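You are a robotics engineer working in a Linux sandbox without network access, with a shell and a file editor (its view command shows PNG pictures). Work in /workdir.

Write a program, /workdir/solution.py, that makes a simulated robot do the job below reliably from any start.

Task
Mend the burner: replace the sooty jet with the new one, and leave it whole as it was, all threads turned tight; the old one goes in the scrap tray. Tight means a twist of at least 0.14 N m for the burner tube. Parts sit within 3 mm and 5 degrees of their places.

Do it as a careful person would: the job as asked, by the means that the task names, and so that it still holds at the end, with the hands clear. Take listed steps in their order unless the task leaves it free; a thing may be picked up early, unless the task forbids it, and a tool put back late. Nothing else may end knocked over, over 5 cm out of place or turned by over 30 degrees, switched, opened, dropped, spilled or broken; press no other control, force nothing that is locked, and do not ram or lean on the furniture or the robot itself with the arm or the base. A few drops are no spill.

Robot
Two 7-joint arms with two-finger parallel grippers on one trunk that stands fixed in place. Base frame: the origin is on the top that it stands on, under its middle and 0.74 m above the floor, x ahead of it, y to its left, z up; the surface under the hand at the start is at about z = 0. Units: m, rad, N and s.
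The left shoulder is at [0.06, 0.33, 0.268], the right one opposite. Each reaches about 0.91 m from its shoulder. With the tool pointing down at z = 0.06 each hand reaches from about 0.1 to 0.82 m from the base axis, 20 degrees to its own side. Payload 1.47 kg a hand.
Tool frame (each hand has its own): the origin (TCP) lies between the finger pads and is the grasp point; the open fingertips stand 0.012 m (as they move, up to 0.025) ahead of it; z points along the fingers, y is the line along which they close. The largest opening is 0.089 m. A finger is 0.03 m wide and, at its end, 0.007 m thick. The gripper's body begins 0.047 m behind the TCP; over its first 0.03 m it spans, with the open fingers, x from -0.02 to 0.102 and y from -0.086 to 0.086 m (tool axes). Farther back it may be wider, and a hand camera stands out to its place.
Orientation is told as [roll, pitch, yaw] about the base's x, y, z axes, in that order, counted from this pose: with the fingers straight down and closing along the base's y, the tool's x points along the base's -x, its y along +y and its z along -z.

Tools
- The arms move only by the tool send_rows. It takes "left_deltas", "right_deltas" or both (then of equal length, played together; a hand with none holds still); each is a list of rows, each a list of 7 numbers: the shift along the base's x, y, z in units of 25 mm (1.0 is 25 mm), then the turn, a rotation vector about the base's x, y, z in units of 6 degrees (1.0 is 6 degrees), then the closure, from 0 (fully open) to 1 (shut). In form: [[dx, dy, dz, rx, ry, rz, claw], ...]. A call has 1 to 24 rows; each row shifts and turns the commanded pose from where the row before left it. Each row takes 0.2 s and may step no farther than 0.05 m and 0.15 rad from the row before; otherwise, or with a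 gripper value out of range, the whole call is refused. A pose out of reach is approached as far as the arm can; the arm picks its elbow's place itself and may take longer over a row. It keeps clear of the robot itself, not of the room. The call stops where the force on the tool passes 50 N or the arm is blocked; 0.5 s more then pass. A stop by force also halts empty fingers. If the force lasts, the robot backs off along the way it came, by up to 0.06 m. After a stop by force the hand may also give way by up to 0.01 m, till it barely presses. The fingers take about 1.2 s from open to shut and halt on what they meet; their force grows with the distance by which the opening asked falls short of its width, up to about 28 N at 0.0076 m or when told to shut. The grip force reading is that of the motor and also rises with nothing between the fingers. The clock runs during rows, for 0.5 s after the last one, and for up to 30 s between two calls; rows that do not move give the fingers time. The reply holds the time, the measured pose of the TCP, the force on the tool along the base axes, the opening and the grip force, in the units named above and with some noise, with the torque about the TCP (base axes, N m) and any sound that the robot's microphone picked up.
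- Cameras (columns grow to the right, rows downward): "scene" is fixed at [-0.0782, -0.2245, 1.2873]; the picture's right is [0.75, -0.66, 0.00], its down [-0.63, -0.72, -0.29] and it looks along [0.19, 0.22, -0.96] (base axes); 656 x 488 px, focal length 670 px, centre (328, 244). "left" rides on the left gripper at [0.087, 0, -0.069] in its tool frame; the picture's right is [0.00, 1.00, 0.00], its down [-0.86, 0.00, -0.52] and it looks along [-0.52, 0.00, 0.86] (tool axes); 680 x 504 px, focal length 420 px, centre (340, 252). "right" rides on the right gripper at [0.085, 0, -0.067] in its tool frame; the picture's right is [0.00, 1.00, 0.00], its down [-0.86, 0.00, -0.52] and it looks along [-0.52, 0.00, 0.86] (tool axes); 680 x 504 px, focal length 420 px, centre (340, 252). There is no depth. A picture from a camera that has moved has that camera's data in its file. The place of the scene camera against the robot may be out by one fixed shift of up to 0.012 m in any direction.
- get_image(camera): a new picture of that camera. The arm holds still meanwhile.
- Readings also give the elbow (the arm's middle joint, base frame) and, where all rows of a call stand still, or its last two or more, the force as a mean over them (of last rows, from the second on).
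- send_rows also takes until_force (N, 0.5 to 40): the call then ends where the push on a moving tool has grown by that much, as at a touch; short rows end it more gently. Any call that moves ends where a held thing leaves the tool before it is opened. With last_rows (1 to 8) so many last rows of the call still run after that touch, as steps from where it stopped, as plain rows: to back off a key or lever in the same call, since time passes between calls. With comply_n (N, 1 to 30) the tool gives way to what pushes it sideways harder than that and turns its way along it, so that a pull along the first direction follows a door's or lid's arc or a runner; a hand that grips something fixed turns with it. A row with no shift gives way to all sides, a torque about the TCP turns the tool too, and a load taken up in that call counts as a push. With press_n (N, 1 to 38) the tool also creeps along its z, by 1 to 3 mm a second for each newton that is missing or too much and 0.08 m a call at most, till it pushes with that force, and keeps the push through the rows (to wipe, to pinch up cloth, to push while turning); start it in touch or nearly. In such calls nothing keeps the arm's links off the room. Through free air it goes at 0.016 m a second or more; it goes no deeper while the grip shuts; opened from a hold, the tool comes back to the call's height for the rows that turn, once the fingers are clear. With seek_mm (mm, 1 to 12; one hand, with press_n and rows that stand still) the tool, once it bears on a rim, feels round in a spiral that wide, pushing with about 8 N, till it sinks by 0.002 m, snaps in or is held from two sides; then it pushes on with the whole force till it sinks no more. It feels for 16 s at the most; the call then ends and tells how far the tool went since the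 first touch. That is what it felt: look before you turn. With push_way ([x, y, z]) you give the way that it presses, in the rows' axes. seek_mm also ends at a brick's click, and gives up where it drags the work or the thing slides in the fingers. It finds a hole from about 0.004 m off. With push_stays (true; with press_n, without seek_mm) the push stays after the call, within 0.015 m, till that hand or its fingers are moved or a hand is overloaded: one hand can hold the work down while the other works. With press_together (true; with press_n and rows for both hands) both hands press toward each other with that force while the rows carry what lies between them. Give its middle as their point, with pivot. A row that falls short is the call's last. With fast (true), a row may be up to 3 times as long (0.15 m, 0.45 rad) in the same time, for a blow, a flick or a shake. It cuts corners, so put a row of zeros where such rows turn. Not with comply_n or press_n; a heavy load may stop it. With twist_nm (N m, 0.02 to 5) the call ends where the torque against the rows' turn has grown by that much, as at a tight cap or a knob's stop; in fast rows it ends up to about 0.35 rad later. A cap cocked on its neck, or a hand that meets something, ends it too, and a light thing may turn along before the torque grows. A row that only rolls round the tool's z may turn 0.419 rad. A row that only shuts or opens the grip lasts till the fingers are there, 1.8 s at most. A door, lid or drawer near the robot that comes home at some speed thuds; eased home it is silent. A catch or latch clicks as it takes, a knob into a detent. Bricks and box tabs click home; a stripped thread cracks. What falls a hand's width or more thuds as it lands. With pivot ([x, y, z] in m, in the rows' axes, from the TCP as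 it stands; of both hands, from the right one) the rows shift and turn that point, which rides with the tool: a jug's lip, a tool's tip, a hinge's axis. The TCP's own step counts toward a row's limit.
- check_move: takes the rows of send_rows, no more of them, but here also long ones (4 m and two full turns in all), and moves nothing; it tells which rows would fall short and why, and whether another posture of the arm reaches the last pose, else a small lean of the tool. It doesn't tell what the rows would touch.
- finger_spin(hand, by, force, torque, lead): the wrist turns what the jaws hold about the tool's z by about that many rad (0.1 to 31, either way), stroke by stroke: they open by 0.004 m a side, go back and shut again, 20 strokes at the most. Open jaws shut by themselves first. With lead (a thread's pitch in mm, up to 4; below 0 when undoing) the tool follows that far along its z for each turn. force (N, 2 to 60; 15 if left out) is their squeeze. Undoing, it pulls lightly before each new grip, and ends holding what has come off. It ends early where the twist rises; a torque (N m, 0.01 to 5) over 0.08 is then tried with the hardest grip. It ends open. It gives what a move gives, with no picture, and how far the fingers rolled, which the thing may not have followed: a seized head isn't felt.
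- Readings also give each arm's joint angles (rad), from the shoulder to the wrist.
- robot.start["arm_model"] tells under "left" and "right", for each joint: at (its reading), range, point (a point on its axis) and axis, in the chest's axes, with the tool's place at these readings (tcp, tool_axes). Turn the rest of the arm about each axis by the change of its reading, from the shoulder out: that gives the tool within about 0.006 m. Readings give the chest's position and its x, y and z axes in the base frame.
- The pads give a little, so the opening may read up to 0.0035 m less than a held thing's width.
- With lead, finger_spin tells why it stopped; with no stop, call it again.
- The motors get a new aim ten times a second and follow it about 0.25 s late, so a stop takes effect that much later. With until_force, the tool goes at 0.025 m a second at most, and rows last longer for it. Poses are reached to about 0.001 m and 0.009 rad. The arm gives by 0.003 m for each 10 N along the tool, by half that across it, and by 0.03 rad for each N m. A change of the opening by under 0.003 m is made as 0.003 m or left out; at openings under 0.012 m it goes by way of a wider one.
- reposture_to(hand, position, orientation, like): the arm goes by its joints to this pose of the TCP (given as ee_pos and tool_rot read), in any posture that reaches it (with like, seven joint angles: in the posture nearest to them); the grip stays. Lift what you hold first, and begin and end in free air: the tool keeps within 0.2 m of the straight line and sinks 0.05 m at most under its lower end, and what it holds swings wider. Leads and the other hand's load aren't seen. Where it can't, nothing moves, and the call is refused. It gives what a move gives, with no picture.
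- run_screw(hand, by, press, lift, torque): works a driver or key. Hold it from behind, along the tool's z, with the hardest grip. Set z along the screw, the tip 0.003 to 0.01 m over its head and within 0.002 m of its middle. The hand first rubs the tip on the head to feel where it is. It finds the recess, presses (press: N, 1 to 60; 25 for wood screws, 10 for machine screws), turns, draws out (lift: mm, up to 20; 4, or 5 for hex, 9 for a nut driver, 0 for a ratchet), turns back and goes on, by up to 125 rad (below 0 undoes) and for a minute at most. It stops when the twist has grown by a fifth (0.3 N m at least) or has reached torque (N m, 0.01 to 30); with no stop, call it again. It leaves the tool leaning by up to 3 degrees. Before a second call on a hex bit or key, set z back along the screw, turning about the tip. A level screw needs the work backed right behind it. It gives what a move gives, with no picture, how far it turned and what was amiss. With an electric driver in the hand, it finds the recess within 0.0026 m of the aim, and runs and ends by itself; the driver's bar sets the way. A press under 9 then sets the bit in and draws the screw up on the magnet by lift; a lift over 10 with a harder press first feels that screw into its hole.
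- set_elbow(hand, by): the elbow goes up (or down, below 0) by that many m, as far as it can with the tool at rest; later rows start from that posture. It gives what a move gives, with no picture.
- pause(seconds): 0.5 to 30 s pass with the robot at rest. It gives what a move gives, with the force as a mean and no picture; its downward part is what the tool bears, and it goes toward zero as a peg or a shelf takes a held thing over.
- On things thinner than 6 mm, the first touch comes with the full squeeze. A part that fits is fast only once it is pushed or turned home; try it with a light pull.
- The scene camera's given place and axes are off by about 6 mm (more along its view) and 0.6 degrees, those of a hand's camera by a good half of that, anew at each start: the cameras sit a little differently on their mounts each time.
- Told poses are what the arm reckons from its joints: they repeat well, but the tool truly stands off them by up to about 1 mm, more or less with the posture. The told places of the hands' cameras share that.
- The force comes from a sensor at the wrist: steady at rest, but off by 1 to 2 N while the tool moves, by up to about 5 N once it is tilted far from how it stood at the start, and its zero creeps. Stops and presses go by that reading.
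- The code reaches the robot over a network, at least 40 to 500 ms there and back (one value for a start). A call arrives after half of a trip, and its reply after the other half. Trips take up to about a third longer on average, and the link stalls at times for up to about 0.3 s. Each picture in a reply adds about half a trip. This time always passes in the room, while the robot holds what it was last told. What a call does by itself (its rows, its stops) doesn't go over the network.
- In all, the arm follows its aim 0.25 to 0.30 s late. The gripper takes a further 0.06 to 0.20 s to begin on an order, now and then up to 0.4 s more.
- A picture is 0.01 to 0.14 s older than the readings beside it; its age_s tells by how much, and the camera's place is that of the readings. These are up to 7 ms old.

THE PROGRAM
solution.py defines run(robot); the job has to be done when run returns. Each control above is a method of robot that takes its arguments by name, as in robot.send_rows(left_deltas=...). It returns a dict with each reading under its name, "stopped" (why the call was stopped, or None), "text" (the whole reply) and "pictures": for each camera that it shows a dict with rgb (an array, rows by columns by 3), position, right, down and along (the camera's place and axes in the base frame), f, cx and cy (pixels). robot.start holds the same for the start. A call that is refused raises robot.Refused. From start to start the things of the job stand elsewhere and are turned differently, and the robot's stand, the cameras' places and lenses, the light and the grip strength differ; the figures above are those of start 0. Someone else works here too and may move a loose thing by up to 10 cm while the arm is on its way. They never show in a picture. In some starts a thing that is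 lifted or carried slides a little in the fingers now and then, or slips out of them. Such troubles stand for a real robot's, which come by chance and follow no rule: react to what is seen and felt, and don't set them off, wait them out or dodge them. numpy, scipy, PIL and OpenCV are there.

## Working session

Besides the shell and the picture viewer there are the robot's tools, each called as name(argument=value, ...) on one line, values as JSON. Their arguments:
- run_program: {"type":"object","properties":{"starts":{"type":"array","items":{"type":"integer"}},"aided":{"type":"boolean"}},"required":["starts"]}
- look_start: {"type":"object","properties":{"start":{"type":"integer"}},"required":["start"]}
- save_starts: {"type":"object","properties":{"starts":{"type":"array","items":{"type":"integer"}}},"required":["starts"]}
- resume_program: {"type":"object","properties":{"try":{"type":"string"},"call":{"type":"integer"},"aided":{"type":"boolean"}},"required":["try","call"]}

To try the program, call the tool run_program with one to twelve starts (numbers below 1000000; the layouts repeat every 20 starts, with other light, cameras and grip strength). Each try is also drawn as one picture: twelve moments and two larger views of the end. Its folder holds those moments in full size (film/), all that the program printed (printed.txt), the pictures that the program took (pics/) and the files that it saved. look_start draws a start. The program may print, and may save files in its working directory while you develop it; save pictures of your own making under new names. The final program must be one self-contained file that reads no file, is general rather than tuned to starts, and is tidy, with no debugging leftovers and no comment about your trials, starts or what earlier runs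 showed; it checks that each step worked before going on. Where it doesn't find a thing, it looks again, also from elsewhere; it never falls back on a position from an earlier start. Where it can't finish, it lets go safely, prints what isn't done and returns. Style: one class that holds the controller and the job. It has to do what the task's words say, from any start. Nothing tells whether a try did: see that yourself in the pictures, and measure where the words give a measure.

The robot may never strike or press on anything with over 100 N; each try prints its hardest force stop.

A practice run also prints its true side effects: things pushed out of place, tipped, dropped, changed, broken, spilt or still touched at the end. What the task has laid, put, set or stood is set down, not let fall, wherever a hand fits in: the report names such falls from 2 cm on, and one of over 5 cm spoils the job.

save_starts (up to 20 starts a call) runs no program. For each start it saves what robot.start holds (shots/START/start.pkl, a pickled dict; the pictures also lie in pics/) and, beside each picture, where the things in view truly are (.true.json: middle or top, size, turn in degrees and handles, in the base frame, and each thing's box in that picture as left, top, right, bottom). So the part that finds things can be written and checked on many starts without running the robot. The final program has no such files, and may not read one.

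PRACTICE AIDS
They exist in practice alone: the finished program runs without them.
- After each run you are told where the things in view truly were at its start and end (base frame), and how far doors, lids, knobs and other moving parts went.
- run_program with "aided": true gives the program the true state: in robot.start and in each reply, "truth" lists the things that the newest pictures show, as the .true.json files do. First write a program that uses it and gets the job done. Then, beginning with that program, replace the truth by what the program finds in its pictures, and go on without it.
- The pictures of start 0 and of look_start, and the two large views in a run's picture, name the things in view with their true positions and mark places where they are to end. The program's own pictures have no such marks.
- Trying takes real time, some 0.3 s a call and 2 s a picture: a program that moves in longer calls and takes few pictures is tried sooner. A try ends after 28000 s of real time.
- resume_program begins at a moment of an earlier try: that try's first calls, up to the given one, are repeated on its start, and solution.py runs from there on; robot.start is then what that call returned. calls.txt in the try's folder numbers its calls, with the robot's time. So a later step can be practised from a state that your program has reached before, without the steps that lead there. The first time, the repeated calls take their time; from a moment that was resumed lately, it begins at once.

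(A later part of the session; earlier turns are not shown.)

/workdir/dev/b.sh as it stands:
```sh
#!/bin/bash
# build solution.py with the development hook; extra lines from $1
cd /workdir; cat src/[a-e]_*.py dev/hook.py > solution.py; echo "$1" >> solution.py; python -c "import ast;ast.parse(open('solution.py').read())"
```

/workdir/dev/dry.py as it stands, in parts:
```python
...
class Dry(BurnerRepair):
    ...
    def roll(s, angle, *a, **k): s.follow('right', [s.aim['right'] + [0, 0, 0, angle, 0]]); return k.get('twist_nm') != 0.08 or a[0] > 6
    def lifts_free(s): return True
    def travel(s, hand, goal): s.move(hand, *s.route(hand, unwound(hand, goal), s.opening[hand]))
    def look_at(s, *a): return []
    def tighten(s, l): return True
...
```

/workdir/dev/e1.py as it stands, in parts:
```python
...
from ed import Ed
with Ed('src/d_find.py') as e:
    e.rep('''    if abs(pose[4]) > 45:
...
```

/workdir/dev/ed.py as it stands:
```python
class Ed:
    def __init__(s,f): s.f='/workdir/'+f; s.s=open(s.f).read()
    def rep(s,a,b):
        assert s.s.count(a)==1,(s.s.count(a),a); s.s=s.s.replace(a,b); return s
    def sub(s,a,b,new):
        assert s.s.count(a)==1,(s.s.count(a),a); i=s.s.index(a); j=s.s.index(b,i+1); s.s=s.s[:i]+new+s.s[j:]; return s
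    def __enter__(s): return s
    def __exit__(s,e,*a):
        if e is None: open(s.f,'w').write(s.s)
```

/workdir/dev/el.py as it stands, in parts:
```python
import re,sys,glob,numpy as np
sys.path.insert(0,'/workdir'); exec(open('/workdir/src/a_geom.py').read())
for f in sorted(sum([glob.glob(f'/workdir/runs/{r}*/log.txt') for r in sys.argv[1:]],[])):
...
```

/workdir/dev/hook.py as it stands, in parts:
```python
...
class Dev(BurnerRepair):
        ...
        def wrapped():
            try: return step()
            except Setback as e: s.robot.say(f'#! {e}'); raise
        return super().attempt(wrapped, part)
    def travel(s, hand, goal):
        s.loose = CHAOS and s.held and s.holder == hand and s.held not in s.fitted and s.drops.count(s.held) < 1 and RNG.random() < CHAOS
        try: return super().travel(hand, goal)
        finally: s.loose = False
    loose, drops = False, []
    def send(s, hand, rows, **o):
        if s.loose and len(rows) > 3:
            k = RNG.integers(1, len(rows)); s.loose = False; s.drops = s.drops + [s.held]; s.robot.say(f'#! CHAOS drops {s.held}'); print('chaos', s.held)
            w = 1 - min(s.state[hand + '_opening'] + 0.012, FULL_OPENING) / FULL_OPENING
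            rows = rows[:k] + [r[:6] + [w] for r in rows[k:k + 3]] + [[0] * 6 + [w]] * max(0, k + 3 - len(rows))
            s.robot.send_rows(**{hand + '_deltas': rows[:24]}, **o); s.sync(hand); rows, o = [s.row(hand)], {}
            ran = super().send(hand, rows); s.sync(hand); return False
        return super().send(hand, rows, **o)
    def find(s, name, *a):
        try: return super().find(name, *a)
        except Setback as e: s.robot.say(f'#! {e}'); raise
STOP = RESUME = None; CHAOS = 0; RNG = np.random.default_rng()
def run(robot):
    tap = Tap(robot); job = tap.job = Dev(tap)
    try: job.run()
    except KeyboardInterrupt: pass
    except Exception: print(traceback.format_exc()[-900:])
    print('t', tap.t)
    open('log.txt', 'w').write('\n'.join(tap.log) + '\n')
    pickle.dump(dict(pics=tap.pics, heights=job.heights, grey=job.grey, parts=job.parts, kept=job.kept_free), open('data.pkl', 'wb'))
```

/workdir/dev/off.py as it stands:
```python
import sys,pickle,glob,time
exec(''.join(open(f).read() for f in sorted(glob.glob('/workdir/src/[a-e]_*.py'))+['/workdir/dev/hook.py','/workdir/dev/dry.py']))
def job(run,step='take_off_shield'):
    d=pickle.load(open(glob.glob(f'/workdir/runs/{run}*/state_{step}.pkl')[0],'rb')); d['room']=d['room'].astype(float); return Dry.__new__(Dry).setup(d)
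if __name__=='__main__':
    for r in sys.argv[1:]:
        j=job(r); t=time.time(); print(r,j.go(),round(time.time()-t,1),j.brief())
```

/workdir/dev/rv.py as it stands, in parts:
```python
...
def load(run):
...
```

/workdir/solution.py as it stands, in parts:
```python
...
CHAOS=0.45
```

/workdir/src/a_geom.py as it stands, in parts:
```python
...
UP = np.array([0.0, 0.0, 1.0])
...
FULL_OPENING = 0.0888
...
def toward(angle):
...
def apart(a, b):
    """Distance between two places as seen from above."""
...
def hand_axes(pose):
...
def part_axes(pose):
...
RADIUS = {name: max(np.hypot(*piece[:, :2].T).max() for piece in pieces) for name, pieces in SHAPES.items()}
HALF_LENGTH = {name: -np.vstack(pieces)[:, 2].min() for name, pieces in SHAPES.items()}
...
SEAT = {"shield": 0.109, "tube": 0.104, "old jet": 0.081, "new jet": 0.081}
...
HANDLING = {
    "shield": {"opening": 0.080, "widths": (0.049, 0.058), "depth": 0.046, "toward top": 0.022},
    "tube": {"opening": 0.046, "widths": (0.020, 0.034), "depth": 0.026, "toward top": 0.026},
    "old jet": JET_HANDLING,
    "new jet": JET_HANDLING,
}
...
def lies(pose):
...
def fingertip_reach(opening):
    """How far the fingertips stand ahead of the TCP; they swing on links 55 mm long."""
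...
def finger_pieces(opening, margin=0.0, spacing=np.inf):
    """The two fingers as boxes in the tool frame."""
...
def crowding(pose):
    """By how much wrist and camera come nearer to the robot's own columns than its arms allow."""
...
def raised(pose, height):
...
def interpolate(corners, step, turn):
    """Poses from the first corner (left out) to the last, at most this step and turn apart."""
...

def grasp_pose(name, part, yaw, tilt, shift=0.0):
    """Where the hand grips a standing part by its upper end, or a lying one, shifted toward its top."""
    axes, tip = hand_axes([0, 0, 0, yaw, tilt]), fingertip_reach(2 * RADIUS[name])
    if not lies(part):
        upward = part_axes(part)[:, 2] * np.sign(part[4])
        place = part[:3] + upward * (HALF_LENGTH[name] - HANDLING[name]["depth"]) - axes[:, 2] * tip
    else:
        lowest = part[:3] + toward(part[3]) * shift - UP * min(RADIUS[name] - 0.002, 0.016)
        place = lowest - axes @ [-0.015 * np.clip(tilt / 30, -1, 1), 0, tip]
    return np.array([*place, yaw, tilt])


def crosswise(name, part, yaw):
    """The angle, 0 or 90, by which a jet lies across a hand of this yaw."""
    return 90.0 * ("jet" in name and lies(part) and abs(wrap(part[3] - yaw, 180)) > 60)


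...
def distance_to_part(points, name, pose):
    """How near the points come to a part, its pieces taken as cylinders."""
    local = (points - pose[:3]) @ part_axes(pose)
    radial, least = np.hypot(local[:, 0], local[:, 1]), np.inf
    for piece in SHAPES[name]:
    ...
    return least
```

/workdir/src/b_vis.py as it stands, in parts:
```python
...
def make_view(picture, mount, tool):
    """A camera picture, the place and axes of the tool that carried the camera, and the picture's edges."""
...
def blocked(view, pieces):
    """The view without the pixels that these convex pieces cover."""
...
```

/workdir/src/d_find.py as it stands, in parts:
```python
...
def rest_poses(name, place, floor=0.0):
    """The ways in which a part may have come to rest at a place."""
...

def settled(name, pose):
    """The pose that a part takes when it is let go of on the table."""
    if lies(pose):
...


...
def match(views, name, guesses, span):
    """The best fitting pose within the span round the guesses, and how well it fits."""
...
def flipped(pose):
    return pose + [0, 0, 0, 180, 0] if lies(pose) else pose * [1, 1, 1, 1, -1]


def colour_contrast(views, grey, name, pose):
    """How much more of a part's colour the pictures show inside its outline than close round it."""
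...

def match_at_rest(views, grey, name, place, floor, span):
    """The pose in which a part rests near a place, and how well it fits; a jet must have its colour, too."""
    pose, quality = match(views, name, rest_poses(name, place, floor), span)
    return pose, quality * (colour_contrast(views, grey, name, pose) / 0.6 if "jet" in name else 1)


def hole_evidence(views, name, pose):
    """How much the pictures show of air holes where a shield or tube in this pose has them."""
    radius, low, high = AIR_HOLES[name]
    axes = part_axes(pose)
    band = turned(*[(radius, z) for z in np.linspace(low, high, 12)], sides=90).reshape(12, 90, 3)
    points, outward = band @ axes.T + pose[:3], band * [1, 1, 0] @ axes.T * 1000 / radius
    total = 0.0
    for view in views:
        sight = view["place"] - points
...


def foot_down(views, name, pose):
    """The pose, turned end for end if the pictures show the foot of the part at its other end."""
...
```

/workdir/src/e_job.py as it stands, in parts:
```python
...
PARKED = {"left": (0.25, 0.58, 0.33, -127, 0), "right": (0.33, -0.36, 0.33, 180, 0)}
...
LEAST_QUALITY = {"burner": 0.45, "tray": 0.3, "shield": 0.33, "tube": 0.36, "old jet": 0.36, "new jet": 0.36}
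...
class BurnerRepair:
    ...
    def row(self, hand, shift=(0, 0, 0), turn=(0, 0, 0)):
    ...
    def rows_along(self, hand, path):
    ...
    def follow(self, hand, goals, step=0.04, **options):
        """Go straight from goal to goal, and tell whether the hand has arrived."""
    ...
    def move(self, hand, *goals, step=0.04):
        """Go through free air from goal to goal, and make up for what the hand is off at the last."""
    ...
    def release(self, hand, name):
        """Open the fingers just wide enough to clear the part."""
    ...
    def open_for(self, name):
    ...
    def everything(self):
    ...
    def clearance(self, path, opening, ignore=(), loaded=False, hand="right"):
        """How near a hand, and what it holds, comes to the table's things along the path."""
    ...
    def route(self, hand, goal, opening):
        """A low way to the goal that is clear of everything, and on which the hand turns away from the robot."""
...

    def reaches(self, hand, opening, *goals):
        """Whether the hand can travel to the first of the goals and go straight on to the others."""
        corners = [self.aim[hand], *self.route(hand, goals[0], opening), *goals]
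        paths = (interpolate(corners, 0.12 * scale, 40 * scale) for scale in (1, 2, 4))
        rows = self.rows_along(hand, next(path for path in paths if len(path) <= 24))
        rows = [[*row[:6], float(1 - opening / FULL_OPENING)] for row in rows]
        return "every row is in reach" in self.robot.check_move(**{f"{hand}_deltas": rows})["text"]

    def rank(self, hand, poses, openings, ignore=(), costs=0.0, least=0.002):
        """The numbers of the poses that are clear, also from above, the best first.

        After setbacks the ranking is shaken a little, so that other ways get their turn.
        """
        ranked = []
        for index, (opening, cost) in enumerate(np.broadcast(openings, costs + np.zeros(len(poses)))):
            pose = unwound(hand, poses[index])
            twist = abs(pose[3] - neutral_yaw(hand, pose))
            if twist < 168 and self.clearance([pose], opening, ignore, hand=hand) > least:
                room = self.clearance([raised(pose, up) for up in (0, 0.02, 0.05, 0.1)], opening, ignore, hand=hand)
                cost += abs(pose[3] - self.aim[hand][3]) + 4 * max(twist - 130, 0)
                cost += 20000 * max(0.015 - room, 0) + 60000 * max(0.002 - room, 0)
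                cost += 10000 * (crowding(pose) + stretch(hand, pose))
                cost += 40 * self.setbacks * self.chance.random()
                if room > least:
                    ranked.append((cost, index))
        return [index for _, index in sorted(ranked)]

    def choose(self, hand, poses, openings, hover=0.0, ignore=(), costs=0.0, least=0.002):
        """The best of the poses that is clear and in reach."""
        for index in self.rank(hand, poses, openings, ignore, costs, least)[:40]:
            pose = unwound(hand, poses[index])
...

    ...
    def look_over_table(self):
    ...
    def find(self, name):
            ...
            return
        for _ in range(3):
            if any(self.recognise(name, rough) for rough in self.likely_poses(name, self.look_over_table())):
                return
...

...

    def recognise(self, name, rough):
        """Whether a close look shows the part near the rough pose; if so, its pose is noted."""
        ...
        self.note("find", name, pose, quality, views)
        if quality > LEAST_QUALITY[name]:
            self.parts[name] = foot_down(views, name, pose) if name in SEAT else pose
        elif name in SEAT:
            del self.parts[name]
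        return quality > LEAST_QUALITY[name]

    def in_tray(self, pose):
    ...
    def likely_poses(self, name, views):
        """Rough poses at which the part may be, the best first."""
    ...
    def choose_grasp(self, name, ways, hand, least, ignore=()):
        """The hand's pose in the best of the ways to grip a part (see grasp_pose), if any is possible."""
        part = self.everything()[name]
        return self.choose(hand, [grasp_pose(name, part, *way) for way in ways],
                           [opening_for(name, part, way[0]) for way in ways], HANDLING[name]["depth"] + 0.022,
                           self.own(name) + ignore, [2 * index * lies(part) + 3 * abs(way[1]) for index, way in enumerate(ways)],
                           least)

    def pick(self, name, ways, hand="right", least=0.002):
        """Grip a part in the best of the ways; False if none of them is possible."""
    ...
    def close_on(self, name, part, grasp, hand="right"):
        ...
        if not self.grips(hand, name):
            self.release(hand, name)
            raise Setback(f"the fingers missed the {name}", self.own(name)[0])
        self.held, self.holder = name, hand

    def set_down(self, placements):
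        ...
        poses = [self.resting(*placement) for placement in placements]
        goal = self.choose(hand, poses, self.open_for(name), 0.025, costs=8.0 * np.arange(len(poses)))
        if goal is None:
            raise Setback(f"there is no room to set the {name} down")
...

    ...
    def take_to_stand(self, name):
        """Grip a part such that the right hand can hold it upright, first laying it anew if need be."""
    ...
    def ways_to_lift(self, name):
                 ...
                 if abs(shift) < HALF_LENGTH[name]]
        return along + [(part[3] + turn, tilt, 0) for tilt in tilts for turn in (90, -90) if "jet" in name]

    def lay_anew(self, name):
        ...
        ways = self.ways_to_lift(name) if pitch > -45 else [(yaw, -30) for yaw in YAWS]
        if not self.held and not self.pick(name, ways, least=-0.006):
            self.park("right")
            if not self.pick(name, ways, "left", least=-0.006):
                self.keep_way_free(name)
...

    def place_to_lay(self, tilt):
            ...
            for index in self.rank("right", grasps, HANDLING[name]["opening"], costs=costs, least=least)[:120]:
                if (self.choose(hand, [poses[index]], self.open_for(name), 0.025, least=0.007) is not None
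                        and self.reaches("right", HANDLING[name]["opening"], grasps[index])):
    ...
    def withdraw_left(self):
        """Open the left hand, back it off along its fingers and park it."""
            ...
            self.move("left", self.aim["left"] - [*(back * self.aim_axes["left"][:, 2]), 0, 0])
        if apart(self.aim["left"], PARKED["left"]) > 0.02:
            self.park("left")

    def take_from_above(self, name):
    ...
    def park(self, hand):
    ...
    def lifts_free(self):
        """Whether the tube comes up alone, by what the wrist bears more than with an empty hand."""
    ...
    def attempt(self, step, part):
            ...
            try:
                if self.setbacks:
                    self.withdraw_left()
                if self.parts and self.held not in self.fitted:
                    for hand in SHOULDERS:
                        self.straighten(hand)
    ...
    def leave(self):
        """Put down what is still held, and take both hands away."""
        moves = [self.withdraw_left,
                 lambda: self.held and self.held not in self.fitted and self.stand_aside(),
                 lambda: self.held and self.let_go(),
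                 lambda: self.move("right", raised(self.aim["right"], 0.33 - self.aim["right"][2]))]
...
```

```bash
cd /workdir && python - <<'EOF'
import sys; sys.path.insert(0,'dev')
from ed import Ed
with Ed('src/a_geom.py') as e:
    e.sub('def grasp_pose(','def crosswise','''def grasp_pose(name, part, yaw, tilt, shift=0.0, aside=0.0):
    """Where the hand grips a standing part by its upper end, or a lying one, shifted toward its top.

    With aside (-1 to 1) one or the other of the open fingers passes close by the part.
    """
    axes, tip = hand_axes([0, 0, 0, yaw, tilt]), fingertip_reach(2 * RADIUS[name])
    along = part_axes(part)[:, 2]
    if lies(part):
        lowest = part[:3] + along * shift - UP * min(RADIUS[name] - 0.002, 0.016)
        place = lowest - axes @ [-0.015 * np.clip(tilt / 30, -1, 1), 0, tip]
    else:
        place = part[:3] + along * np.sign(part[4]) * (HALF_LENGTH[name] - HANDLING[name]["depth"]) - axes[:, 2] * tip
    play = HANDLING[name]["opening"] / 2 - RADIUS[name] - 0.002
    return np.array([*(place + aside * play * axes[:, 1]), yaw, tilt])


''')
    e.rep('''    """How near the points come to a part, its pieces taken as cylinders."""
    local = (points - pose[:3]) @ part_axes(pose)
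''','''    """How near the points come to a part, its pieces taken as cylinders; to the tray from outside or inside."""
    local = (points - pose[:3]) @ part_axes(pose)
    if name == "tray":
        outside, over = np.abs(local[:, :2]).max(1) - 0.0395, local[:, 2] - HALF_LENGTH[name]
        return max(np.maximum(side * outside - 0.0015, over).min() for side in (1, -1))
''')
with Ed('src/d_find.py') as e:
    e.rep('''def settled(name, pose):''','''def perched_poses(name, pose):
    """The ways in which a lying part may rest on something low: a jet wholly, a longer part with one end."""
    if "jet" in name:
        return [perch for floor in (0.006, 0.012, 0.018, 0.024) for perch in rest_poses(name, pose, floor)]
    return [pose + [0, 0, HALF_LENGTH[name] * np.sin(np.radians(abs(pitch))), turn, pitch]
            for turn in (0, 180) for pitch in (-24, -18, -12, -6, 6, 12, 18, 24)]


def settled(name, pose):''')
    e.rep('''    return pose + [0, 0, 0, 180, 0] if lies(pose) else pose * [1, 1, 1, 1, -1]''','''    return pose * [1, 1, 1, 1, -1] + [0, 0, 0, 180, 0]''')
    e.sub('def match_at_rest(','def hole_evidence','''def match_at_rest(views, grey, name, place, floor, span):
    """The pose in which a part rests near a place, and how well it fits; a jet must have its colour, too."""
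    def best(guesses):
        pose, quality = match(views, name, guesses, span)
        return pose, quality * (colour_contrast(views, grey, name, pose) / 0.6 if "jet" in name else 1)

    flat = best(rest_poses(name, place, floor))
    if name == "tray" or len(views) < 2 or flat[1] > 0.6 or not lies(flat[0]):
        return flat
    perched = best(perched_poses(name, flat[0]))
    return perched if perched[1] > 1.25 * flat[1] else flat


''')
with Ed('src/e_job.py') as e:
    e.sub('    def reaches(self, hand, opening, *goals):','    def rank(','''    def reaches(self, hand, opening, *goals):
        """Whether the hand can travel to the first of the goals and go straight on to the others."""
        return self.can_follow(hand, opening, *self.route(hand, goals[0], opening), *goals)

    def can_follow(self, hand, opening, *goals):
        paths = (interpolate([self.aim[hand], *goals], 0.12 * scale, 40 * scale) for scale in (1, 2, 4))
        rows = self.rows_along(hand, next(path for path in paths if len(path) <= 24))
        rows = [[*row[:6], float(1 - opening / FULL_OPENING)] for row in rows]
        return "every row is in reach" in self.robot.check_move(**{f"{hand}_deltas": rows})["text"]

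    def back_out(self, hand):
        """Lean and shift a low hand, if the robot's own body keeps it from going straight up."""
        start, loaded = self.aim[hand], self.holder == hand and self.held is not None
        if start[2] > 0.2 or self.can_follow(hand, self.opening[hand], raised(start, 0.12)):
            return
        opening = self.open_for(self.held) if loaded else self.opening[hand]
        goals = [start + [*(far * toward(way)[:2]), 0.01, 0, lean] for far, way, lean in itertools.product(
            (0, 0.03, 0.06), range(0, 360, 45), (0, 20, -20)) if (far or not way) and abs(start[4] + lean) < 50]
        least = min(self.clearance([start], opening, (), loaded, hand) - 0.003, 0.004)
        for goal in sorted(goals, key=lambda goal: 4 * crowding(goal) + apart(goal, start) + abs(goal[4]) / 1000):
            if (self.clearance(interpolate([start, goal, raised(goal, 0.12)], 0.012, 8), opening, (), loaded, hand) > least
                    and self.can_follow(hand, opening, goal, raised(goal, 0.12))):
                self.follow(hand, [goal, raised(goal, 0.12)], step=0.02)
                return

''')
    e.rep('''        goal = self.choose(hand, poses, self.open_for(name), 0.025, costs=8.0 * np.arange(len(poses)))
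''','''        lift = HANDLING[name]["depth"] + 0.022
        goal = self.choose(hand, poses, self.open_for(name), lift, costs=8.0 * np.arange(len(poses)))
''')
    e.rep('''        self.release(hand, name)
        self.move(hand, raised(self.aim[hand], HANDLING[name]["depth"] + 0.022))
        if hand == "right":''','''        self.release(hand, name)
        self.move(hand, raised(self.aim[hand], lift))
        if hand == "right":''')
    e.rep('''self.choose(hand, [poses[index]], self.open_for(name), 0.025, least=0.007)''','''self.choose(hand, [poses[index]], self.open_for(name), 0.08, least=0.007)''')
    e.rep('''        return along + [(part[3] + turn, tilt, 0) for tilt in tilts for turn in (90, -90) if "jet" in name]
''','''        across = [(part[3] + turn, tilt, 0) for tilt in tilts for turn in (90, -90) if "jet" in name]
        return [(*way, aside) for way in along + across for aside in (0, 1, -1)]
''')
    e.rep('''[2 * index * lies(part) + 3 * abs(way[1]) for index, way in enumerate(ways)],
                           least)''','''costs, least)''')
    e.rep('''        part = self.everything()[name]
        return self.choose(hand, [grasp_pose''','''        part = self.everything()[name]
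        costs = [0.7 * index * lies(part) + 3 * abs(way[1]) + 40 * any(way[3:]) for index, way in enumerate(ways)]
        return self.choose(hand, [grasp_pose''')
    e.rep('''                if self.setbacks:
                    self.withdraw_left()
''','''                if self.setbacks:
                    self.withdraw_left()
                    self.back_out("right")
''')
    e.rep('''        if apart(self.aim["left"], PARKED["left"]) > 0.02:
            self.park("left")''','''        if apart(self.aim["left"], PARKED["left"]) > 0.02:
            self.back_out("left")
            self.park("left")''')
    e.rep('''        moves = [self.withdraw_left,
''','''        moves = [self.withdraw_left,
                 lambda: self.back_out("right"),
''')
with Ed('dev/dry.py') as e:
    e.rep("    def lifts_free(s): return True\n","    def lifts_free(s): return True\n    def back_out(s, hand): pass\n")
EOF
grep -n "back_out" src/e_job.py; cat > /tmp/t2.py <<'EOF'
import sys; sys.argv=sys.argv[:1]
exec(open('/workdir/dev/off.py').read().split("if __name__")[0])
for run,n,rough in (('072_start225','shield',[.196,.084,.027,298,0]),('072_start220','tube',[.214,-.061,.016,253,0])):
    D=pickle.load(open(f'/workdir/runs/{run}/data.pkl','rb')); L=open(f'/workdir/runs/{run}/log.txt').read().split('\n')
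    for i,l in enumerate(L):
        if f'# find {n}' in l and len(sys.argv)<6:
            ks=[int(x.split('pic ')[1]) for x in L[:i] if ' pic ' in x][-2:]; V=[]
            for k in ks:
                p=D['pics'][k]; c=dict(p['cam']); c['rgb']=cv2.imdecode(c['rgb'],1); v=make_view(c,p['mount'],(p['pos'],p['rot']))
                V.append(blocked(v,[q@p['rot'].T+p['pos'] for q in finger_pieces(p['opening'],0.002)]))
            g=np.array([float(x) for x in l.split('[')[1].split(']')[0].split()])/[1e3,1e3,1e3,1,1]
            t=time.time(); pose,q=match_at_rest(V,D['grey'],n,g,0.,0.008); print(l[:110],'->',foot_down(V,n,pose)*[1e3,1e3,1e3,1,1],round(q,2),round(time.time()-t,1)); sys.argv.append(0)
    sys.argv=sys.argv[:1]
EOF
python /tmp/t2.py
```

```text
209:    def back_out(self, hand):
618:            self.back_out("left")
1062:                    self.back_out("right")
1083:                 lambda: self.back_out("right"),
 117.0 # find shield [197.3  85.6  27.  300.    0. ] q=0.27 err [ -0.7   3.6 -11. ] y-134 t78 -> [197.7  80.9  37.6 657.5  12. ] 0.63 0.9
 128.1 # find shield [214.2   6.9  30.   13.2   0. ] q=0.21 err [ 16.2 -75.1  -8. ] y-134 t78 -> [214.3  -0.3  32.3 374.5  -6. ] 0.3 0.9
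 170.1 # find shield [196.6  80.9  27.  298.6   0. ] q=0.28 err [ -1.4  -1.1 -11. ] y-134 t78 -> [197.5  80.6  37.6 657.8  12. ] 0.54 0.9
 177.4 # find shield [219.9  21.   30.  286.1   0. ] q=0.21 err [ 21.9 -61.   -8. ] y-134 t78 -> [218.3  19.8  27.  285.8   0. ] 0.23 0.9
 213.8 # find shield [197.2  85.6  27.  300.1   0. ] q=0.26 err [ -0.8   3.6 -11. ] y-134 t78 -> [197.7  80.9  37.6 657.5  12. ] 0.63 0.9
 259.2 # find tube [212.8 -59.9  15.5 252.    0. ] q=0.35 err [ -0.2   2.1 -11.5] y164 t74 -> [214.  -61.7  27.9 253.8  18. ] 0.67 0.7
 269.8 # find tube [242.1 204.5  18.5 269.7   0. ] q=0.28 err [ 29.1 266.5  -8.5] y164 t74 -> [240.7 208.4  15.5 448.8   0. ] 0.29 0.7
 277.0 # find tube [216.6 178.   18.5 181.4   0. ] q=0.27 err [  3.6 240.   -8.5] y164 t74 -> [219.7 176.4  15.5 359.3   0. ] 0.26 0.8
 311.2 # find tube [218.5 -61.4  15.5  78.1   0. ] q=0.30 err [  5.5   0.6 -11.5] y164 t74 -> [213.4 -61.3  27.9 252.6  18. ] 0.64 0.7
 318.5 # find tube [216.5 179.3  18.5  -1.3   0. ] q=0.24 err [  3.5 241.3  -8.5] y164 t74 -> [221.3 177.2  15.5   0.4   0. ] 0.25 0.6
```

```bash
cd /workdir && python - <<'EOF'
import sys; sys.path.insert(0,'dev')
from ed import Ed
with Ed('src/e_job.py') as e:
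    e.rep('''            if twist < 168 and self.clearance([pose], opening, ignore, hand=hand) > least:
                room = self.clearance([raised(pose, up) for up in (0, 0.02, 0.05, 0.1)], opening, ignore, hand=hand)
                cost += abs(pose[3] - self.aim[hand][3]) + 4 * max(twist - 130, 0)
''','''            if twist < 168 and (room := self.clearance([pose], opening, ignore, hand=hand)) > least:
                above = self.clearance([raised(pose, up) for up in (0.02, 0.05, 0.1)], opening, ignore, hand=hand)
                room = min(room, above)
                cost += abs(pose[3] - self.aim[hand][3]) + 4 * max(twist - 130, 0)
''')
    e.rep('''                if room > least:
                    ranked''','''                if above > max(least, -0.006):
                    ranked''')
    e.rep('''        if not self.held and not self.pick(name, ways, least=-0.006):
            self.park("right")
            if not self.pick(name, ways, "left", least=-0.006):''','''        least = -0.004 - 0.002 * self.setbacks  # the map errs on the safe side, and the hand feels its way down
        if not self.held and not self.pick(name, ways, least=least):
            self.park("right")
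            if not self.pick(name, ways, "left", least=least):''')
    e.rep('''        for _ in range(3):
            if any(self.recognise(name, rough) for rough in self.likely_poses(name, self.look_over_table())):''','''        for strictness in (1.35, 1.15, 1.0):
            if any(self.recognise(name, rough, strictness) for rough in self.likely_poses(name, self.look_over_table())):''')
    e.rep('def recognise(self, name, rough):','def recognise(self, name, rough, strictness=1.0):')
    e.rep('''        if quality > LEAST_QUALITY[name]:
            self.parts[name] = foot_down(views, name, pose) if name in SEAT else pose
        elif name in SEAT:
            del self.parts[name]
        return quality > LEAST_QUALITY[name]
''','''        found = quality > strictness * LEAST_QUALITY[name]
        if found:
            self.parts[name] = foot_down(views, name, pose) if name in SEAT else pose
        elif name in SEAT:
            del self.parts[name]
        return found
''')
with Ed('dev/hook.py') as e:
    e.rep('s.drops.count(s.held) < 1','s.drops.count(s.held) < DROPS')
    e.rep('CHAOS = 0;','CHAOS = 0; DROPS = 1;')
    e.rep('''    loose, drops = False, []
''','''    loose, drops = False, []
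    def clear_away(s, name):
        if CHAOS and not s.held and lies(s.parts[name]): s.take_to_stand(name)
        super().clear_away(name)
''')
    e.rep('''    print('t', tap.t)''','''    if CHAOS: open('printed2.txt', 'w').write('')
    print('t', tap.t)''')
EOF
sed -i "/printed2/d" dev/hook.py; dev/b.sh "CHAOS=0.7; DROPS=1; TRIES=7; STOP='screw_on_tube'"; time python dev/fall.py tube 8 2
```

```text
071_start203 100 [356.  35.  16. 103.   0.] 73 109 ['neither hand gets at the tube', 'ok']
071_start203 107 [158.  61.  16. 181.   0.] 128 9 ['neither hand gets at the tube', 'ok']
071_start206 300 [329. 209.  16.   9.   0.] 65 -85 ['neither hand gets at the tube', 'ok']
071_start206 302 [376. 254.  16.  89.   0.] 117 20 ['neither hand gets at the tube', 'neither hand gets at the tube', 'neither hand gets at the tube']
071_start209 407 [232. 213.  16. 353.   0.] 69 -99 ['neither hand gets at the tube', 'ok']
066_start182 605 [144.  97.  16. 249.   0.] 92 71 ['neither hand gets at the tube', 'ok']
066_start185 903 [481. -16.  16.  89.   0.] 158 112 ['neither hand gets at the tube', 'neither hand gets at the tube', 'neither hand gets at the tube']
066_start185 906 [473.  65.  16.  93.   0.] 139 85 ['neither hand gets at the tube', 'neither hand gets at the tube', 'neither hand gets at the tube']
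77 of 80
real	4m43.091s
user	9m9.109s
sys	0m1.477s
```

run_program(starts=[240,241,242,243,245,247,249,250,251,252,254,257], aided=true)

```text
start 240: the program ran to its end; ended at 493 s after 331 calls; force stops 0; side effects: none; picture: runs/073_start240/film.png
truly, at the start (base frame, m): wind shield middle [0.285, 0.045, 0.109], turned -90.0 degrees; new jet middle [0.113, -0.131, 0.006], turned -45.0 degrees; burner tube middle [0.285, 0.045, 0.104], turned -90.0 degrees; scrap tray top [0.215, 0.205, 0.004], turned -90.0 degrees; small gas can middle [0.265, -0.235, 0.07], turned -90.0 degrees; burner leaflet middle [0.538, 0.105, 0.133], turned -84.0 degrees; bench burner middle [0.285, 0.045, 0.038], turned -90.0 degrees; scrap tray middle [0.215, 0.205, 0.009], turned -90.0 degrees
truly, at the end (base frame, m): wind shield middle [0.179, 0.031, 0.051], turned -65.0 degrees; new jet middle [0.286, 0.045, 0.081], turned 179.0 degrees; sooty jet middle [0.216, 0.208, 0.01], turned 180.0 degrees; scrap tray top [0.215, 0.206, 0.004], turned -90.0 degrees; bench burner middle [0.285, 0.045, 0.038], turned -90.0 degrees; scrap tray middle [0.215, 0.206, 0.009], turned -90.0 degrees; burner leaflet middle [0.538, 0.105, 0.133], turned -84.0 degrees; small gas can middle [0.265, -0.235, 0.07], turned -90.0 degrees
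chaos tube
Setback: the tube slipped out of the fingers.
chaos old jet
Setback: the old jet slipped out of the fingers.
chaos new jet
Setback: the new jet slipped out of the fingers.
t 492.9

start 241: the program ran to its end; ended at 585 s after 313 calls; force stops 0; side effects: none; picture: runs/073_start241/film.png
truly, at the start (base frame, m): wind shield middle [0.335, 0.045, 0.109], turned -90.0 degrees; new jet middle [0.343, -0.051, 0.006], turned -127.0 degrees; burner tube middle [0.335, 0.045, 0.104], turned -90.0 degrees; scrap tray top [0.265, 0.205, 0.004], turned -90.0 degrees; small gas can middle [0.315, -0.235, 0.07], turned -90.0 degrees; burner leaflet middle [0.574, 0.03, 0.133], turned -101.0 degrees; bench burner middle [0.335, 0.045, 0.038], turned -90.0 degrees; scrap tray middle [0.265, 0.205, 0.009], turned -90.0 degrees
truly, at the end (base frame, m): wind shield middle [0.23, 0.02, 0.051], turned -117.0 degrees; new jet middle [0.497, 0.201, 0.006], turned -26.0 degrees; burner tube middle [0.181, 0.07, 0.04], turned 122.0 degrees; sooty jet middle [0.264, 0.203, 0.01], turned 1.0 degrees; scrap tray top [0.266, 0.207, 0.004], turned -90.0 degrees; small gas can middle [0.315, -0.235, 0.07], turned -90.0 degrees; thumbtack middle [0.245, -0.355, 0.016], turned -90.0 degrees; thumbtack middle [0.245, -0.395, 0.016], turned -90.0 degrees; thumbtack middle [0.245, -0.315, 0.016], turned -90.0 degrees; middling adapter nozzle middle [0.245, -0.44, 0.02], turned -90.0 degrees; thick adapter nozzle middle [0.245, -0.48, 0.02], turned -90.0 degrees; empty lighter middle [0.311, -0.635, 0.007], turned -5.0 degrees; empty lighter middle [0.387, -0.635, 0.007], turned 3.0 degrees; empty lighter middle [0.249, -0.635, 0.007], turned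 6.0 degrees
chaos shield
Setback: the shield slipped out of the fingers.
chaos old jet
Setback: the old jet slipped out of the fingers.
chaos new jet
Setback: the new jet slipped out of the fingers.
Setback: the right hand did not get where it was sent.
Setback: neither hand gets at the new jet.
Setback: the right hand did not get where it was sent.
Setback: neither hand gets at the new jet.
Setback: neither hand gets at the new jet.
Setback: neither hand gets at the new jet.
Not done: fit the new jet; screw the burner tube on tight; put the wind shield back.
t 584.5

start 242: the program ran to its end; ended at 406 s after 279 calls; force stops 0; side effects: none; picture: runs/073_start242/film.png
truly, at the start (base frame, m): wind shield middle [0.235, 0.095, 0.109], turned -90.0 degrees; new jet middle [0.245, 0.173, 0.006], turned 110.0 degrees; burner tube middle [0.235, 0.095, 0.104], turned -90.0 degrees; scrap tray top [0.165, 0.255, 0.004], turned -90.0 degrees; burner leaflet middle [0.487, 0.201, 0.133], turned -95.0 degrees; bench burner middle [0.235, 0.095, 0.038], turned -90.0 degrees; scrap tray middle [0.165, 0.255, 0.009], turned -90.0 degrees
truly, at the end (base frame, m): wind shield middle [0.161, 0.03, 0.051], turned -138.0 degrees; new jet middle [0.235, 0.093, 0.081], turned -153.0 degrees; burner tube middle [0.149, 0.091, 0.04], turned 58.0 degrees; sooty jet middle [0.189, 0.246, 0.01], turned 97.0 degrees; scrap tray top [0.165, 0.255, 0.004], turned -90.0 degrees; bench burner middle [0.235, 0.093, 0.038], turned -91.0 degrees; scrap tray middle [0.165, 0.255, 0.009], turned -90.0 degrees; burner leaflet middle [0.487, 0.201, 0.133], turned -95.0 degrees
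chaos shield
Setback: the shield slipped out of the fingers.
Setback: the hand does not get at the tube.
chaos new jet
Setback: the new jet slipped out of the fingers.
t 405.5

start 243: the program ran to its end; ended at 861 s after 602 calls; force stops 0; side effects: none; picture: runs/073_start243/film.png
truly, at the start (base frame, m): wind shield middle [0.285, 0.045, 0.109], turned -90.0 degrees; new jet middle [0.329, -0.106, 0.006], turned 105.0 degrees; burner tube middle [0.285, 0.045, 0.104], turned -90.0 degrees; scrap tray top [0.215, 0.205, 0.004], turned -90.0 degrees; burner leaflet middle [0.495, 0.092, 0.133], turned -86.0 degrees; small gas can middle [0.265, -0.235, 0.07], turned -90.0 degrees; bench burner middle [0.285, 0.045, 0.038], turned -90.0 degrees; scrap tray middle [0.215, 0.205, 0.009], turned -90.0 degrees; refill leaflet middle [0.564, -0.445, 0.133], turned -90.0 degrees
truly, at the end (base frame, m): wind shield middle [0.184, 0.022, 0.051], turned -92.0 degrees; new jet middle [0.285, 0.044, 0.081], turned 31.0 degrees; burner tube middle [0.239, -0.008, 0.04], turned 106.0 degrees; sooty jet middle [0.21, 0.207, 0.01], turned -148.0 degrees; scrap tray top [0.215, 0.205, 0.004], turned -90.0 degrees; bench burner middle [0.285, 0.044, 0.038], turned -90.0 degrees; burner leaflet middle [0.496, 0.093, 0.133], turned -87.0 degrees; scrap tray middle [0.215, 0.205, 0.009], turned -90.0 degrees; small gas can middle [0.265, -0.235, 0.07], turned -90.0 degrees
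chaos shield
Setback: the shield slipped out of the fingers.
chaos tube
Setback: the tube slipped out of the fingers.
chaos old jet
Setback: the old jet slipped out of the fingers.
chaos new jet
Setback: the new jet slipped out of the fingers.
Setback: the right hand did not get where it was sent.
Setback: the right hand did not get where it was sent.
Setback: the fingers met something on the way down to the new jet.
t 860.8

start 245: the program ran to its end; ended at 892 s after 624 calls; force stops 0; side effects: bn tube on the floor; picture: runs/073_start245/film.png
truly, at the start (base frame, m): wind shield middle [0.335, 0.045, 0.109], turned -90.0 degrees; new jet middle [0.366, -0.157, 0.006], turned 160.0 degrees; burner tube middle [0.335, 0.045, 0.104], turned -90.0 degrees; scrap tray top [0.21, -0.001, 0.004], turned 19.0 degrees; small gas can middle [0.315, -0.235, 0.07], turned -90.0 degrees; burner leaflet middle [0.583, 0.115, 0.133], turned -81.0 degrees; bench burner middle [0.335, 0.045, 0.038], turned -90.0 degrees; refill leaflet middle [0.614, -0.445, 0.133], turned -90.0 degrees; scrap tray middle [0.21, -0.001, 0.009], turned 19.0 degrees
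truly, at the end (base frame, m): wind shield middle [0.198, 0.099, 0.051], turned -90.0 degrees; new jet middle [0.366, -0.157, 0.006], turned 160.0 degrees; burner tube middle [0.35, 0.497, -0.724], turned -150.0 degrees; sooty jet middle [0.335, 0.045, 0.081], turned -90.0 degrees; scrap tray top [0.21, -0.001, 0.004], turned 19.0 degrees; bench burner middle [0.335, 0.045, 0.038], turned -90.0 degrees; scrap tray middle [0.21, -0.001, 0.009], turned 19.0 degrees; burner leaflet middle [0.587, 0.116, 0.133], turned -81.0 degrees; small gas can middle [0.315, -0.235, 0.07], turned -90.0 degrees
chaos tube
Setback: the tube slipped out of the fingers.
Setback: the tube was not found.
Setback: the tube was not found.
Setback: the tube was not found.
Setback: the tube was not found.
Setback: the tube was not found.
Setback: the tube was not found.
Not done: unscrew the burner tube; put the sooty jet in the scrap tray; fit the new jet; screw the burner tube on tight; put the wind shield back.
t 891.9

start 247: the program ran to its end; ended at 672 s after 408 calls; force stops 1, the hardest at 50 N; side effects: none; picture: runs/073_start247/film.png
truly, at the start (base frame, m): wind shield middle [0.335, 0.145, 0.109], turned -90.0 degrees; burner tube middle [0.335, 0.145, 0.104], turned -90.0 degrees; scrap tray top [0.265, 0.305, 0.004], turned -90.0 degrees; burner leaflet middle [0.561, 0.114, 0.133], turned -90.0 degrees; bench burner middle [0.335, 0.145, 0.038], turned -90.0 degrees; small gas can middle [0.315, -0.135, 0.07], turned -90.0 degrees; scrap tray middle [0.265, 0.305, 0.009], turned -90.0 degrees
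truly, at the end (base frame, m): wind shield middle [0.223, 0.108, 0.051], turned -48.0 degrees; new jet middle [0.334, 0.145, 0.081], turned 0.0 degrees; burner tube middle [0.27, 0.069, 0.04], turned 90.0 degrees; sooty jet middle [0.263, 0.305, 0.019], turned -90.0 degrees; scrap tray top [0.265, 0.305, 0.004], turned -90.0 degrees; bench burner middle [0.334, 0.145, 0.038], turned -90.0 degrees; scrap tray middle [0.265, 0.305, 0.009], turned -90.0 degrees; burner leaflet middle [0.561, 0.114, 0.133], turned -90.0 degrees
chaos shield
Setback: the shield slipped out of the fingers.
chaos tube
Setback: the tube slipped out of the fingers.
Setback: the new jet is not where it was.
Setback: the new jet slipped out of the fingers.
Setback: the right hand did not get where it was sent.
chaos new jet
Setback: the new jet slipped out of the fingers.
t 671.6

start 249: the program ran to its end; ended at 389 s after 269 calls; force stops 0; side effects: none; picture: runs/073_start249/film.png
truly, at the start (base frame, m): wind shield middle [0.235, 0.145, 0.109], turned -90.0 degrees; new jet middle [0.208, 0.053, 0.006], turned -87.0 degrees; burner tube middle [0.235, 0.145, 0.104], turned -90.0 degrees; scrap tray top [0.105, 0.101, 0.004], turned 51.0 degrees; burner leaflet middle [0.477, 0.26, 0.133], turned -84.0 degrees; bench burner middle [0.235, 0.145, 0.038], turned -90.0 degrees; small gas can middle [0.215, -0.135, 0.07], turned -90.0 degrees; scrap tray middle [0.105, 0.101, 0.009], turned 51.0 degrees
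truly, at the end (base frame, m): wind shield middle [0.28, -0.049, 0.051], turned -64.0 degrees; new jet middle [0.235, 0.144, 0.081], turned 71.0 degrees; sooty jet middle [0.111, 0.111, 0.01], turned -160.0 degrees; scrap tray top [0.105, 0.101, 0.004], turned 51.0 degrees; bench burner middle [0.235, 0.144, 0.038], turned -90.0 degrees; scrap tray middle [0.105, 0.101, 0.009], turned 51.0 degrees; burner leaflet middle [0.477, 0.26, 0.133], turned -84.0 degrees
chaos shield
Setback: the shield slipped out of the fingers.
chaos old jet
Setback: the old jet slipped out of the fingers.
chaos new jet
Setback: the new jet slipped out of the fingers.
t 388.9

start 250: the program ran to its end; ended at 365 s after 249 calls; force stops 0; side effects: none; picture: runs/073_start250/film.png
truly, at the start (base frame, m): wind shield middle [0.335, 0.095, 0.109], turned -90.0 degrees; new jet middle [0.387, -0.097, 0.006], turned -118.0 degrees; burner tube middle [0.335, 0.095, 0.104], turned -90.0 degrees; scrap tray top [0.208, 0.05, 0.004], turned -112.0 degrees; small gas can middle [0.315, -0.185, 0.07], turned -90.0 degrees; bench burner middle [0.335, 0.095, 0.038], turned -90.0 degrees; burner leaflet middle [0.567, 0.07, 0.133], turned -75.0 degrees; thumbtack middle [0.245, -0.265, 0.016], turned -90.0 degrees; scrap tray middle [0.208, 0.05, 0.009], turned -112.0 degrees; thumbtack middle [0.245, -0.305, 0.016], turned -90.0 degrees; thumbtack middle [0.245, -0.345, 0.016], turned -90.0 degrees; refill leaflet middle [0.614, -0.395, 0.133], turned -90.0 degrees
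truly, at the end (base frame, m): wind shield middle [0.231, -0.115, 0.051], turned -17.0 degrees; new jet middle [0.335, 0.095, 0.081], turned -62.0 degrees; burner tube middle [0.219, 0.12, 0.04], turned 140.0 degrees; sooty jet middle [0.215, 0.077, 0.01], turned 27.0 degrees; scrap tray top [0.208, 0.05, 0.004], turned -112.0 degrees; bench burner middle [0.335, 0.095, 0.038], turned -90.0 degrees; scrap tray middle [0.208, 0.05, 0.009], turned -112.0 degrees; burner leaflet middle [0.567, 0.07, 0.133], turned -75.0 degrees; small gas can middle [0.315, -0.185, 0.07], turned -90.0 degrees; thumbtack middle [0.245, -0.265, 0.016], turned -90.0 degrees; thumbtack middle [0.245, -0.305, 0.016], turned -90.0 degrees
chaos shield
Setback: the right hand did not get where it was sent.
chaos tube
Setback: the tube slipped out of the fingers.
Setback: the new jet is not where it was.
t 364.9

start 251: the program ran to its end; ended at 574 s after 299 calls; force stops 0; side effects: none; picture: runs/073_start251/film.png
truly, at the start (base frame, m): wind shield middle [0.285, 0.045, 0.109], turned -90.0 degrees; new jet middle [0.19, 0.121, 0.006], turned -23.0 degrees; burner tube middle [0.285, 0.045, 0.104], turned -90.0 degrees; scrap tray top [0.215, 0.205, 0.004], turned -90.0 degrees; burner leaflet middle [0.531, 0.095, 0.133], turned -86.0 degrees; bench burner middle [0.285, 0.045, 0.038], turned -90.0 degrees; small gas can middle [0.265, -0.235, 0.07], turned -90.0 degrees; scrap tray middle [0.215, 0.205, 0.009], turned -90.0 degrees; thumbtack middle [0.195, -0.315, 0.016], turned -90.0 degrees
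truly, at the end (base frame, m): wind shield middle [0.24, -0.028, 0.051], turned -114.0 degrees; new jet middle [0.284, 0.045, 0.082], turned 150.0 degrees; burner tube middle [0.18, -0.029, 0.04], turned -42.0 degrees; sooty jet middle [0.214, 0.205, 0.01], turned -60.0 degrees; scrap tray top [0.215, 0.205, 0.004], turned -90.0 degrees; bench burner middle [0.284, 0.044, 0.038], turned -90.0 degrees; scrap tray middle [0.215, 0.205, 0.009], turned -90.0 degrees; burner leaflet middle [0.531, 0.095, 0.133], turned -86.0 degrees; small gas can middle [0.265, -0.235, 0.07], turned -90.0 degrees; thumbtack middle [0.195, -0.315, 0.016], turned -90.0 degrees; thumbtack middle [0.195, -0.355, 0.016], turned -90.0 degrees
chaos shield
Setback: the shield slipped out of the fingers.
chaos tube
Setback: the right hand did not get where it was sent.
chaos old jet
Setback: the old jet slipped out of the fingers.
chaos new jet
Setback: the new jet slipped out of the fingers.
t 573.9

start 252: the program ran to its end; ended at 706 s after 474 calls; force stops 0; side effects: none; picture: runs/073_start252/film.png
truly, at the start (base frame, m): wind shield middle [0.335, 0.095, 0.109], turned -90.0 degrees; new jet middle [0.237, 0.054, 0.006], turned 161.0 degrees; burner tube middle [0.335, 0.095, 0.104], turned -90.0 degrees; scrap tray top [0.265, 0.255, 0.004], turned -90.0 degrees; burner leaflet middle [0.523, 0.201, 0.133], turned -94.0 degrees; bench burner middle [0.335, 0.095, 0.038], turned -90.0 degrees; small gas can middle [0.315, -0.185, 0.07], turned -90.0 degrees; scrap tray middle [0.265, 0.255, 0.009], turned -90.0 degrees; thumbtack middle [0.245, -0.265, 0.016], turned -90.0 degrees
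truly, at the end (base frame, m): wind shield middle [0.448, -0.049, 0.051], turned 164.0 degrees; new jet middle [0.337, 0.095, 0.081], turned -123.0 degrees; burner tube middle [0.26, -0.1, 0.04], turned 152.0 degrees; sooty jet middle [0.268, 0.28, 0.01], turned 141.0 degrees; scrap tray top [0.265, 0.255, 0.004], turned -90.0 degrees; bench burner middle [0.336, 0.095, 0.038], turned -90.0 degrees; burner leaflet middle [0.523, 0.201, 0.133], turned -94.0 degrees; scrap tray middle [0.265, 0.255, 0.009], turned -90.0 degrees; small gas can middle [0.315, -0.185, 0.07], turned -90.0 degrees; thumbtack middle [0.245, -0.265, 0.016], turned -90.0 degrees; thumbtack middle [0.245, -0.305, 0.016], turned -90.0 degrees
chaos shield
Setback: the shield slipped out of the fingers.
chaos tube
Setback: the tube slipped out of the fingers.
Setback: the hands do not get at the old jet.
Setback: the hands do not get at the old jet.
chaos old jet
Setback: the old jet slipped out of the fingers.
chaos new jet
Setback: the new jet slipped out of the fingers.
t 706.2

start 254: the program ran to its end; ended at 558 s after 322 calls; force stops 0; side effects: none; picture: runs/073_start254/film.png
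truly, at the start (base frame, m): wind shield middle [0.335, 0.095, 0.109], turned -90.0 degrees; new jet middle [0.119, -0.002, 0.006], turned 72.0 degrees; burner tube middle [0.335, 0.095, 0.104], turned -90.0 degrees; scrap tray top [0.265, 0.255, 0.004], turned -90.0 degrees; burner leaflet middle [0.572, 0.075, 0.133], turned -106.0 degrees; bench burner middle [0.335, 0.095, 0.038], turned -90.0 degrees; small gas can middle [0.315, -0.185, 0.07], turned -90.0 degrees; scrap tray middle [0.265, 0.255, 0.009], turned -90.0 degrees
truly, at the end (base frame, m): wind shield middle [0.223, 0.091, 0.051], turned -68.0 degrees; new jet middle [0.334, 0.095, 0.081], turned 58.0 degrees; burner tube middle [0.319, -0.099, 0.04], turned -28.0 degrees; scrap tray top [0.265, 0.256, 0.004], turned -90.0 degrees; bench burner middle [0.334, 0.095, 0.038], turned -90.0 degrees; scrap tray middle [0.265, 0.256, 0.009], turned -90.0 degrees; burner leaflet middle [0.572, 0.075, 0.133], turned -106.0 degrees; small gas can middle [0.315, -0.185, 0.07], turned -90.0 degrees
chaos shield
Setback: the shield slipped out of the fingers.
chaos tube
Setback: the tube slipped out of the fingers.
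chaos old jet
Setback: the old jet slipped out of the fingers.
chaos new jet
Setback: the new jet slipped out of the fingers.
t 558.0

start 257: the program ran to its end; ended at 544 s after 333 calls; force stops 0; side effects: none; picture: runs/073_start257/film.png
truly, at the start (base frame, m): wind shield middle [0.285, 0.045, 0.109], turned -90.0 degrees; new jet middle [0.229, -0.159, 0.006], turned -23.0 degrees; burner tube middle [0.285, 0.045, 0.104], turned -90.0 degrees; scrap tray top [0.215, 0.205, 0.004], turned -90.0 degrees; burner leaflet middle [0.497, 0.166, 0.133], turned -93.0 degrees; small gas can middle [0.265, -0.235, 0.07], turned -90.0 degrees; scrap tray middle [0.215, 0.205, 0.009], turned -90.0 degrees; bench burner middle [0.285, 0.045, 0.038], turned -90.0 degrees; refill leaflet middle [0.564, -0.445, 0.133], turned -90.0 degrees; thumbtack middle [0.195, -0.315, 0.016], turned -90.0 degrees; thumbtack middle [0.195, -0.355, 0.016], turned -90.0 degrees; thumbtack middle [0.195, -0.395, 0.016], turned -90.0 degrees
truly, at the end (base frame, m): wind shield middle [0.18, 0.019, 0.051], turned -122.0 degrees; new jet middle [0.283, 0.044, 0.081], turned -90.0 degrees; burner tube middle [0.221, -0.021, 0.04], turned 99.0 degrees; sooty jet middle [0.201, 0.22, 0.01], turned -158.0 degrees; scrap tray top [0.215, 0.205, 0.004], turned -90.0 degrees; bench burner middle [0.283, 0.044, 0.038], turned -90.0 degrees; scrap tray middle [0.215, 0.205, 0.009], turned -90.0 degrees; burner leaflet middle [0.497, 0.166, 0.133], turned -93.0 degrees; small gas can middle [0.265, -0.235, 0.07], turned -90.0 degrees; thumbtack middle [0.195, -0.315, 0.016], turned -90.0 degrees; thumbtack middle [0.195, -0.355, 0.016], turned -90.0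 degrees
chaos shield
Setback: the shield slipped out of the fingers.
chaos new jet
Setback: the new jet slipped out of the fingers.
t 543.3
```

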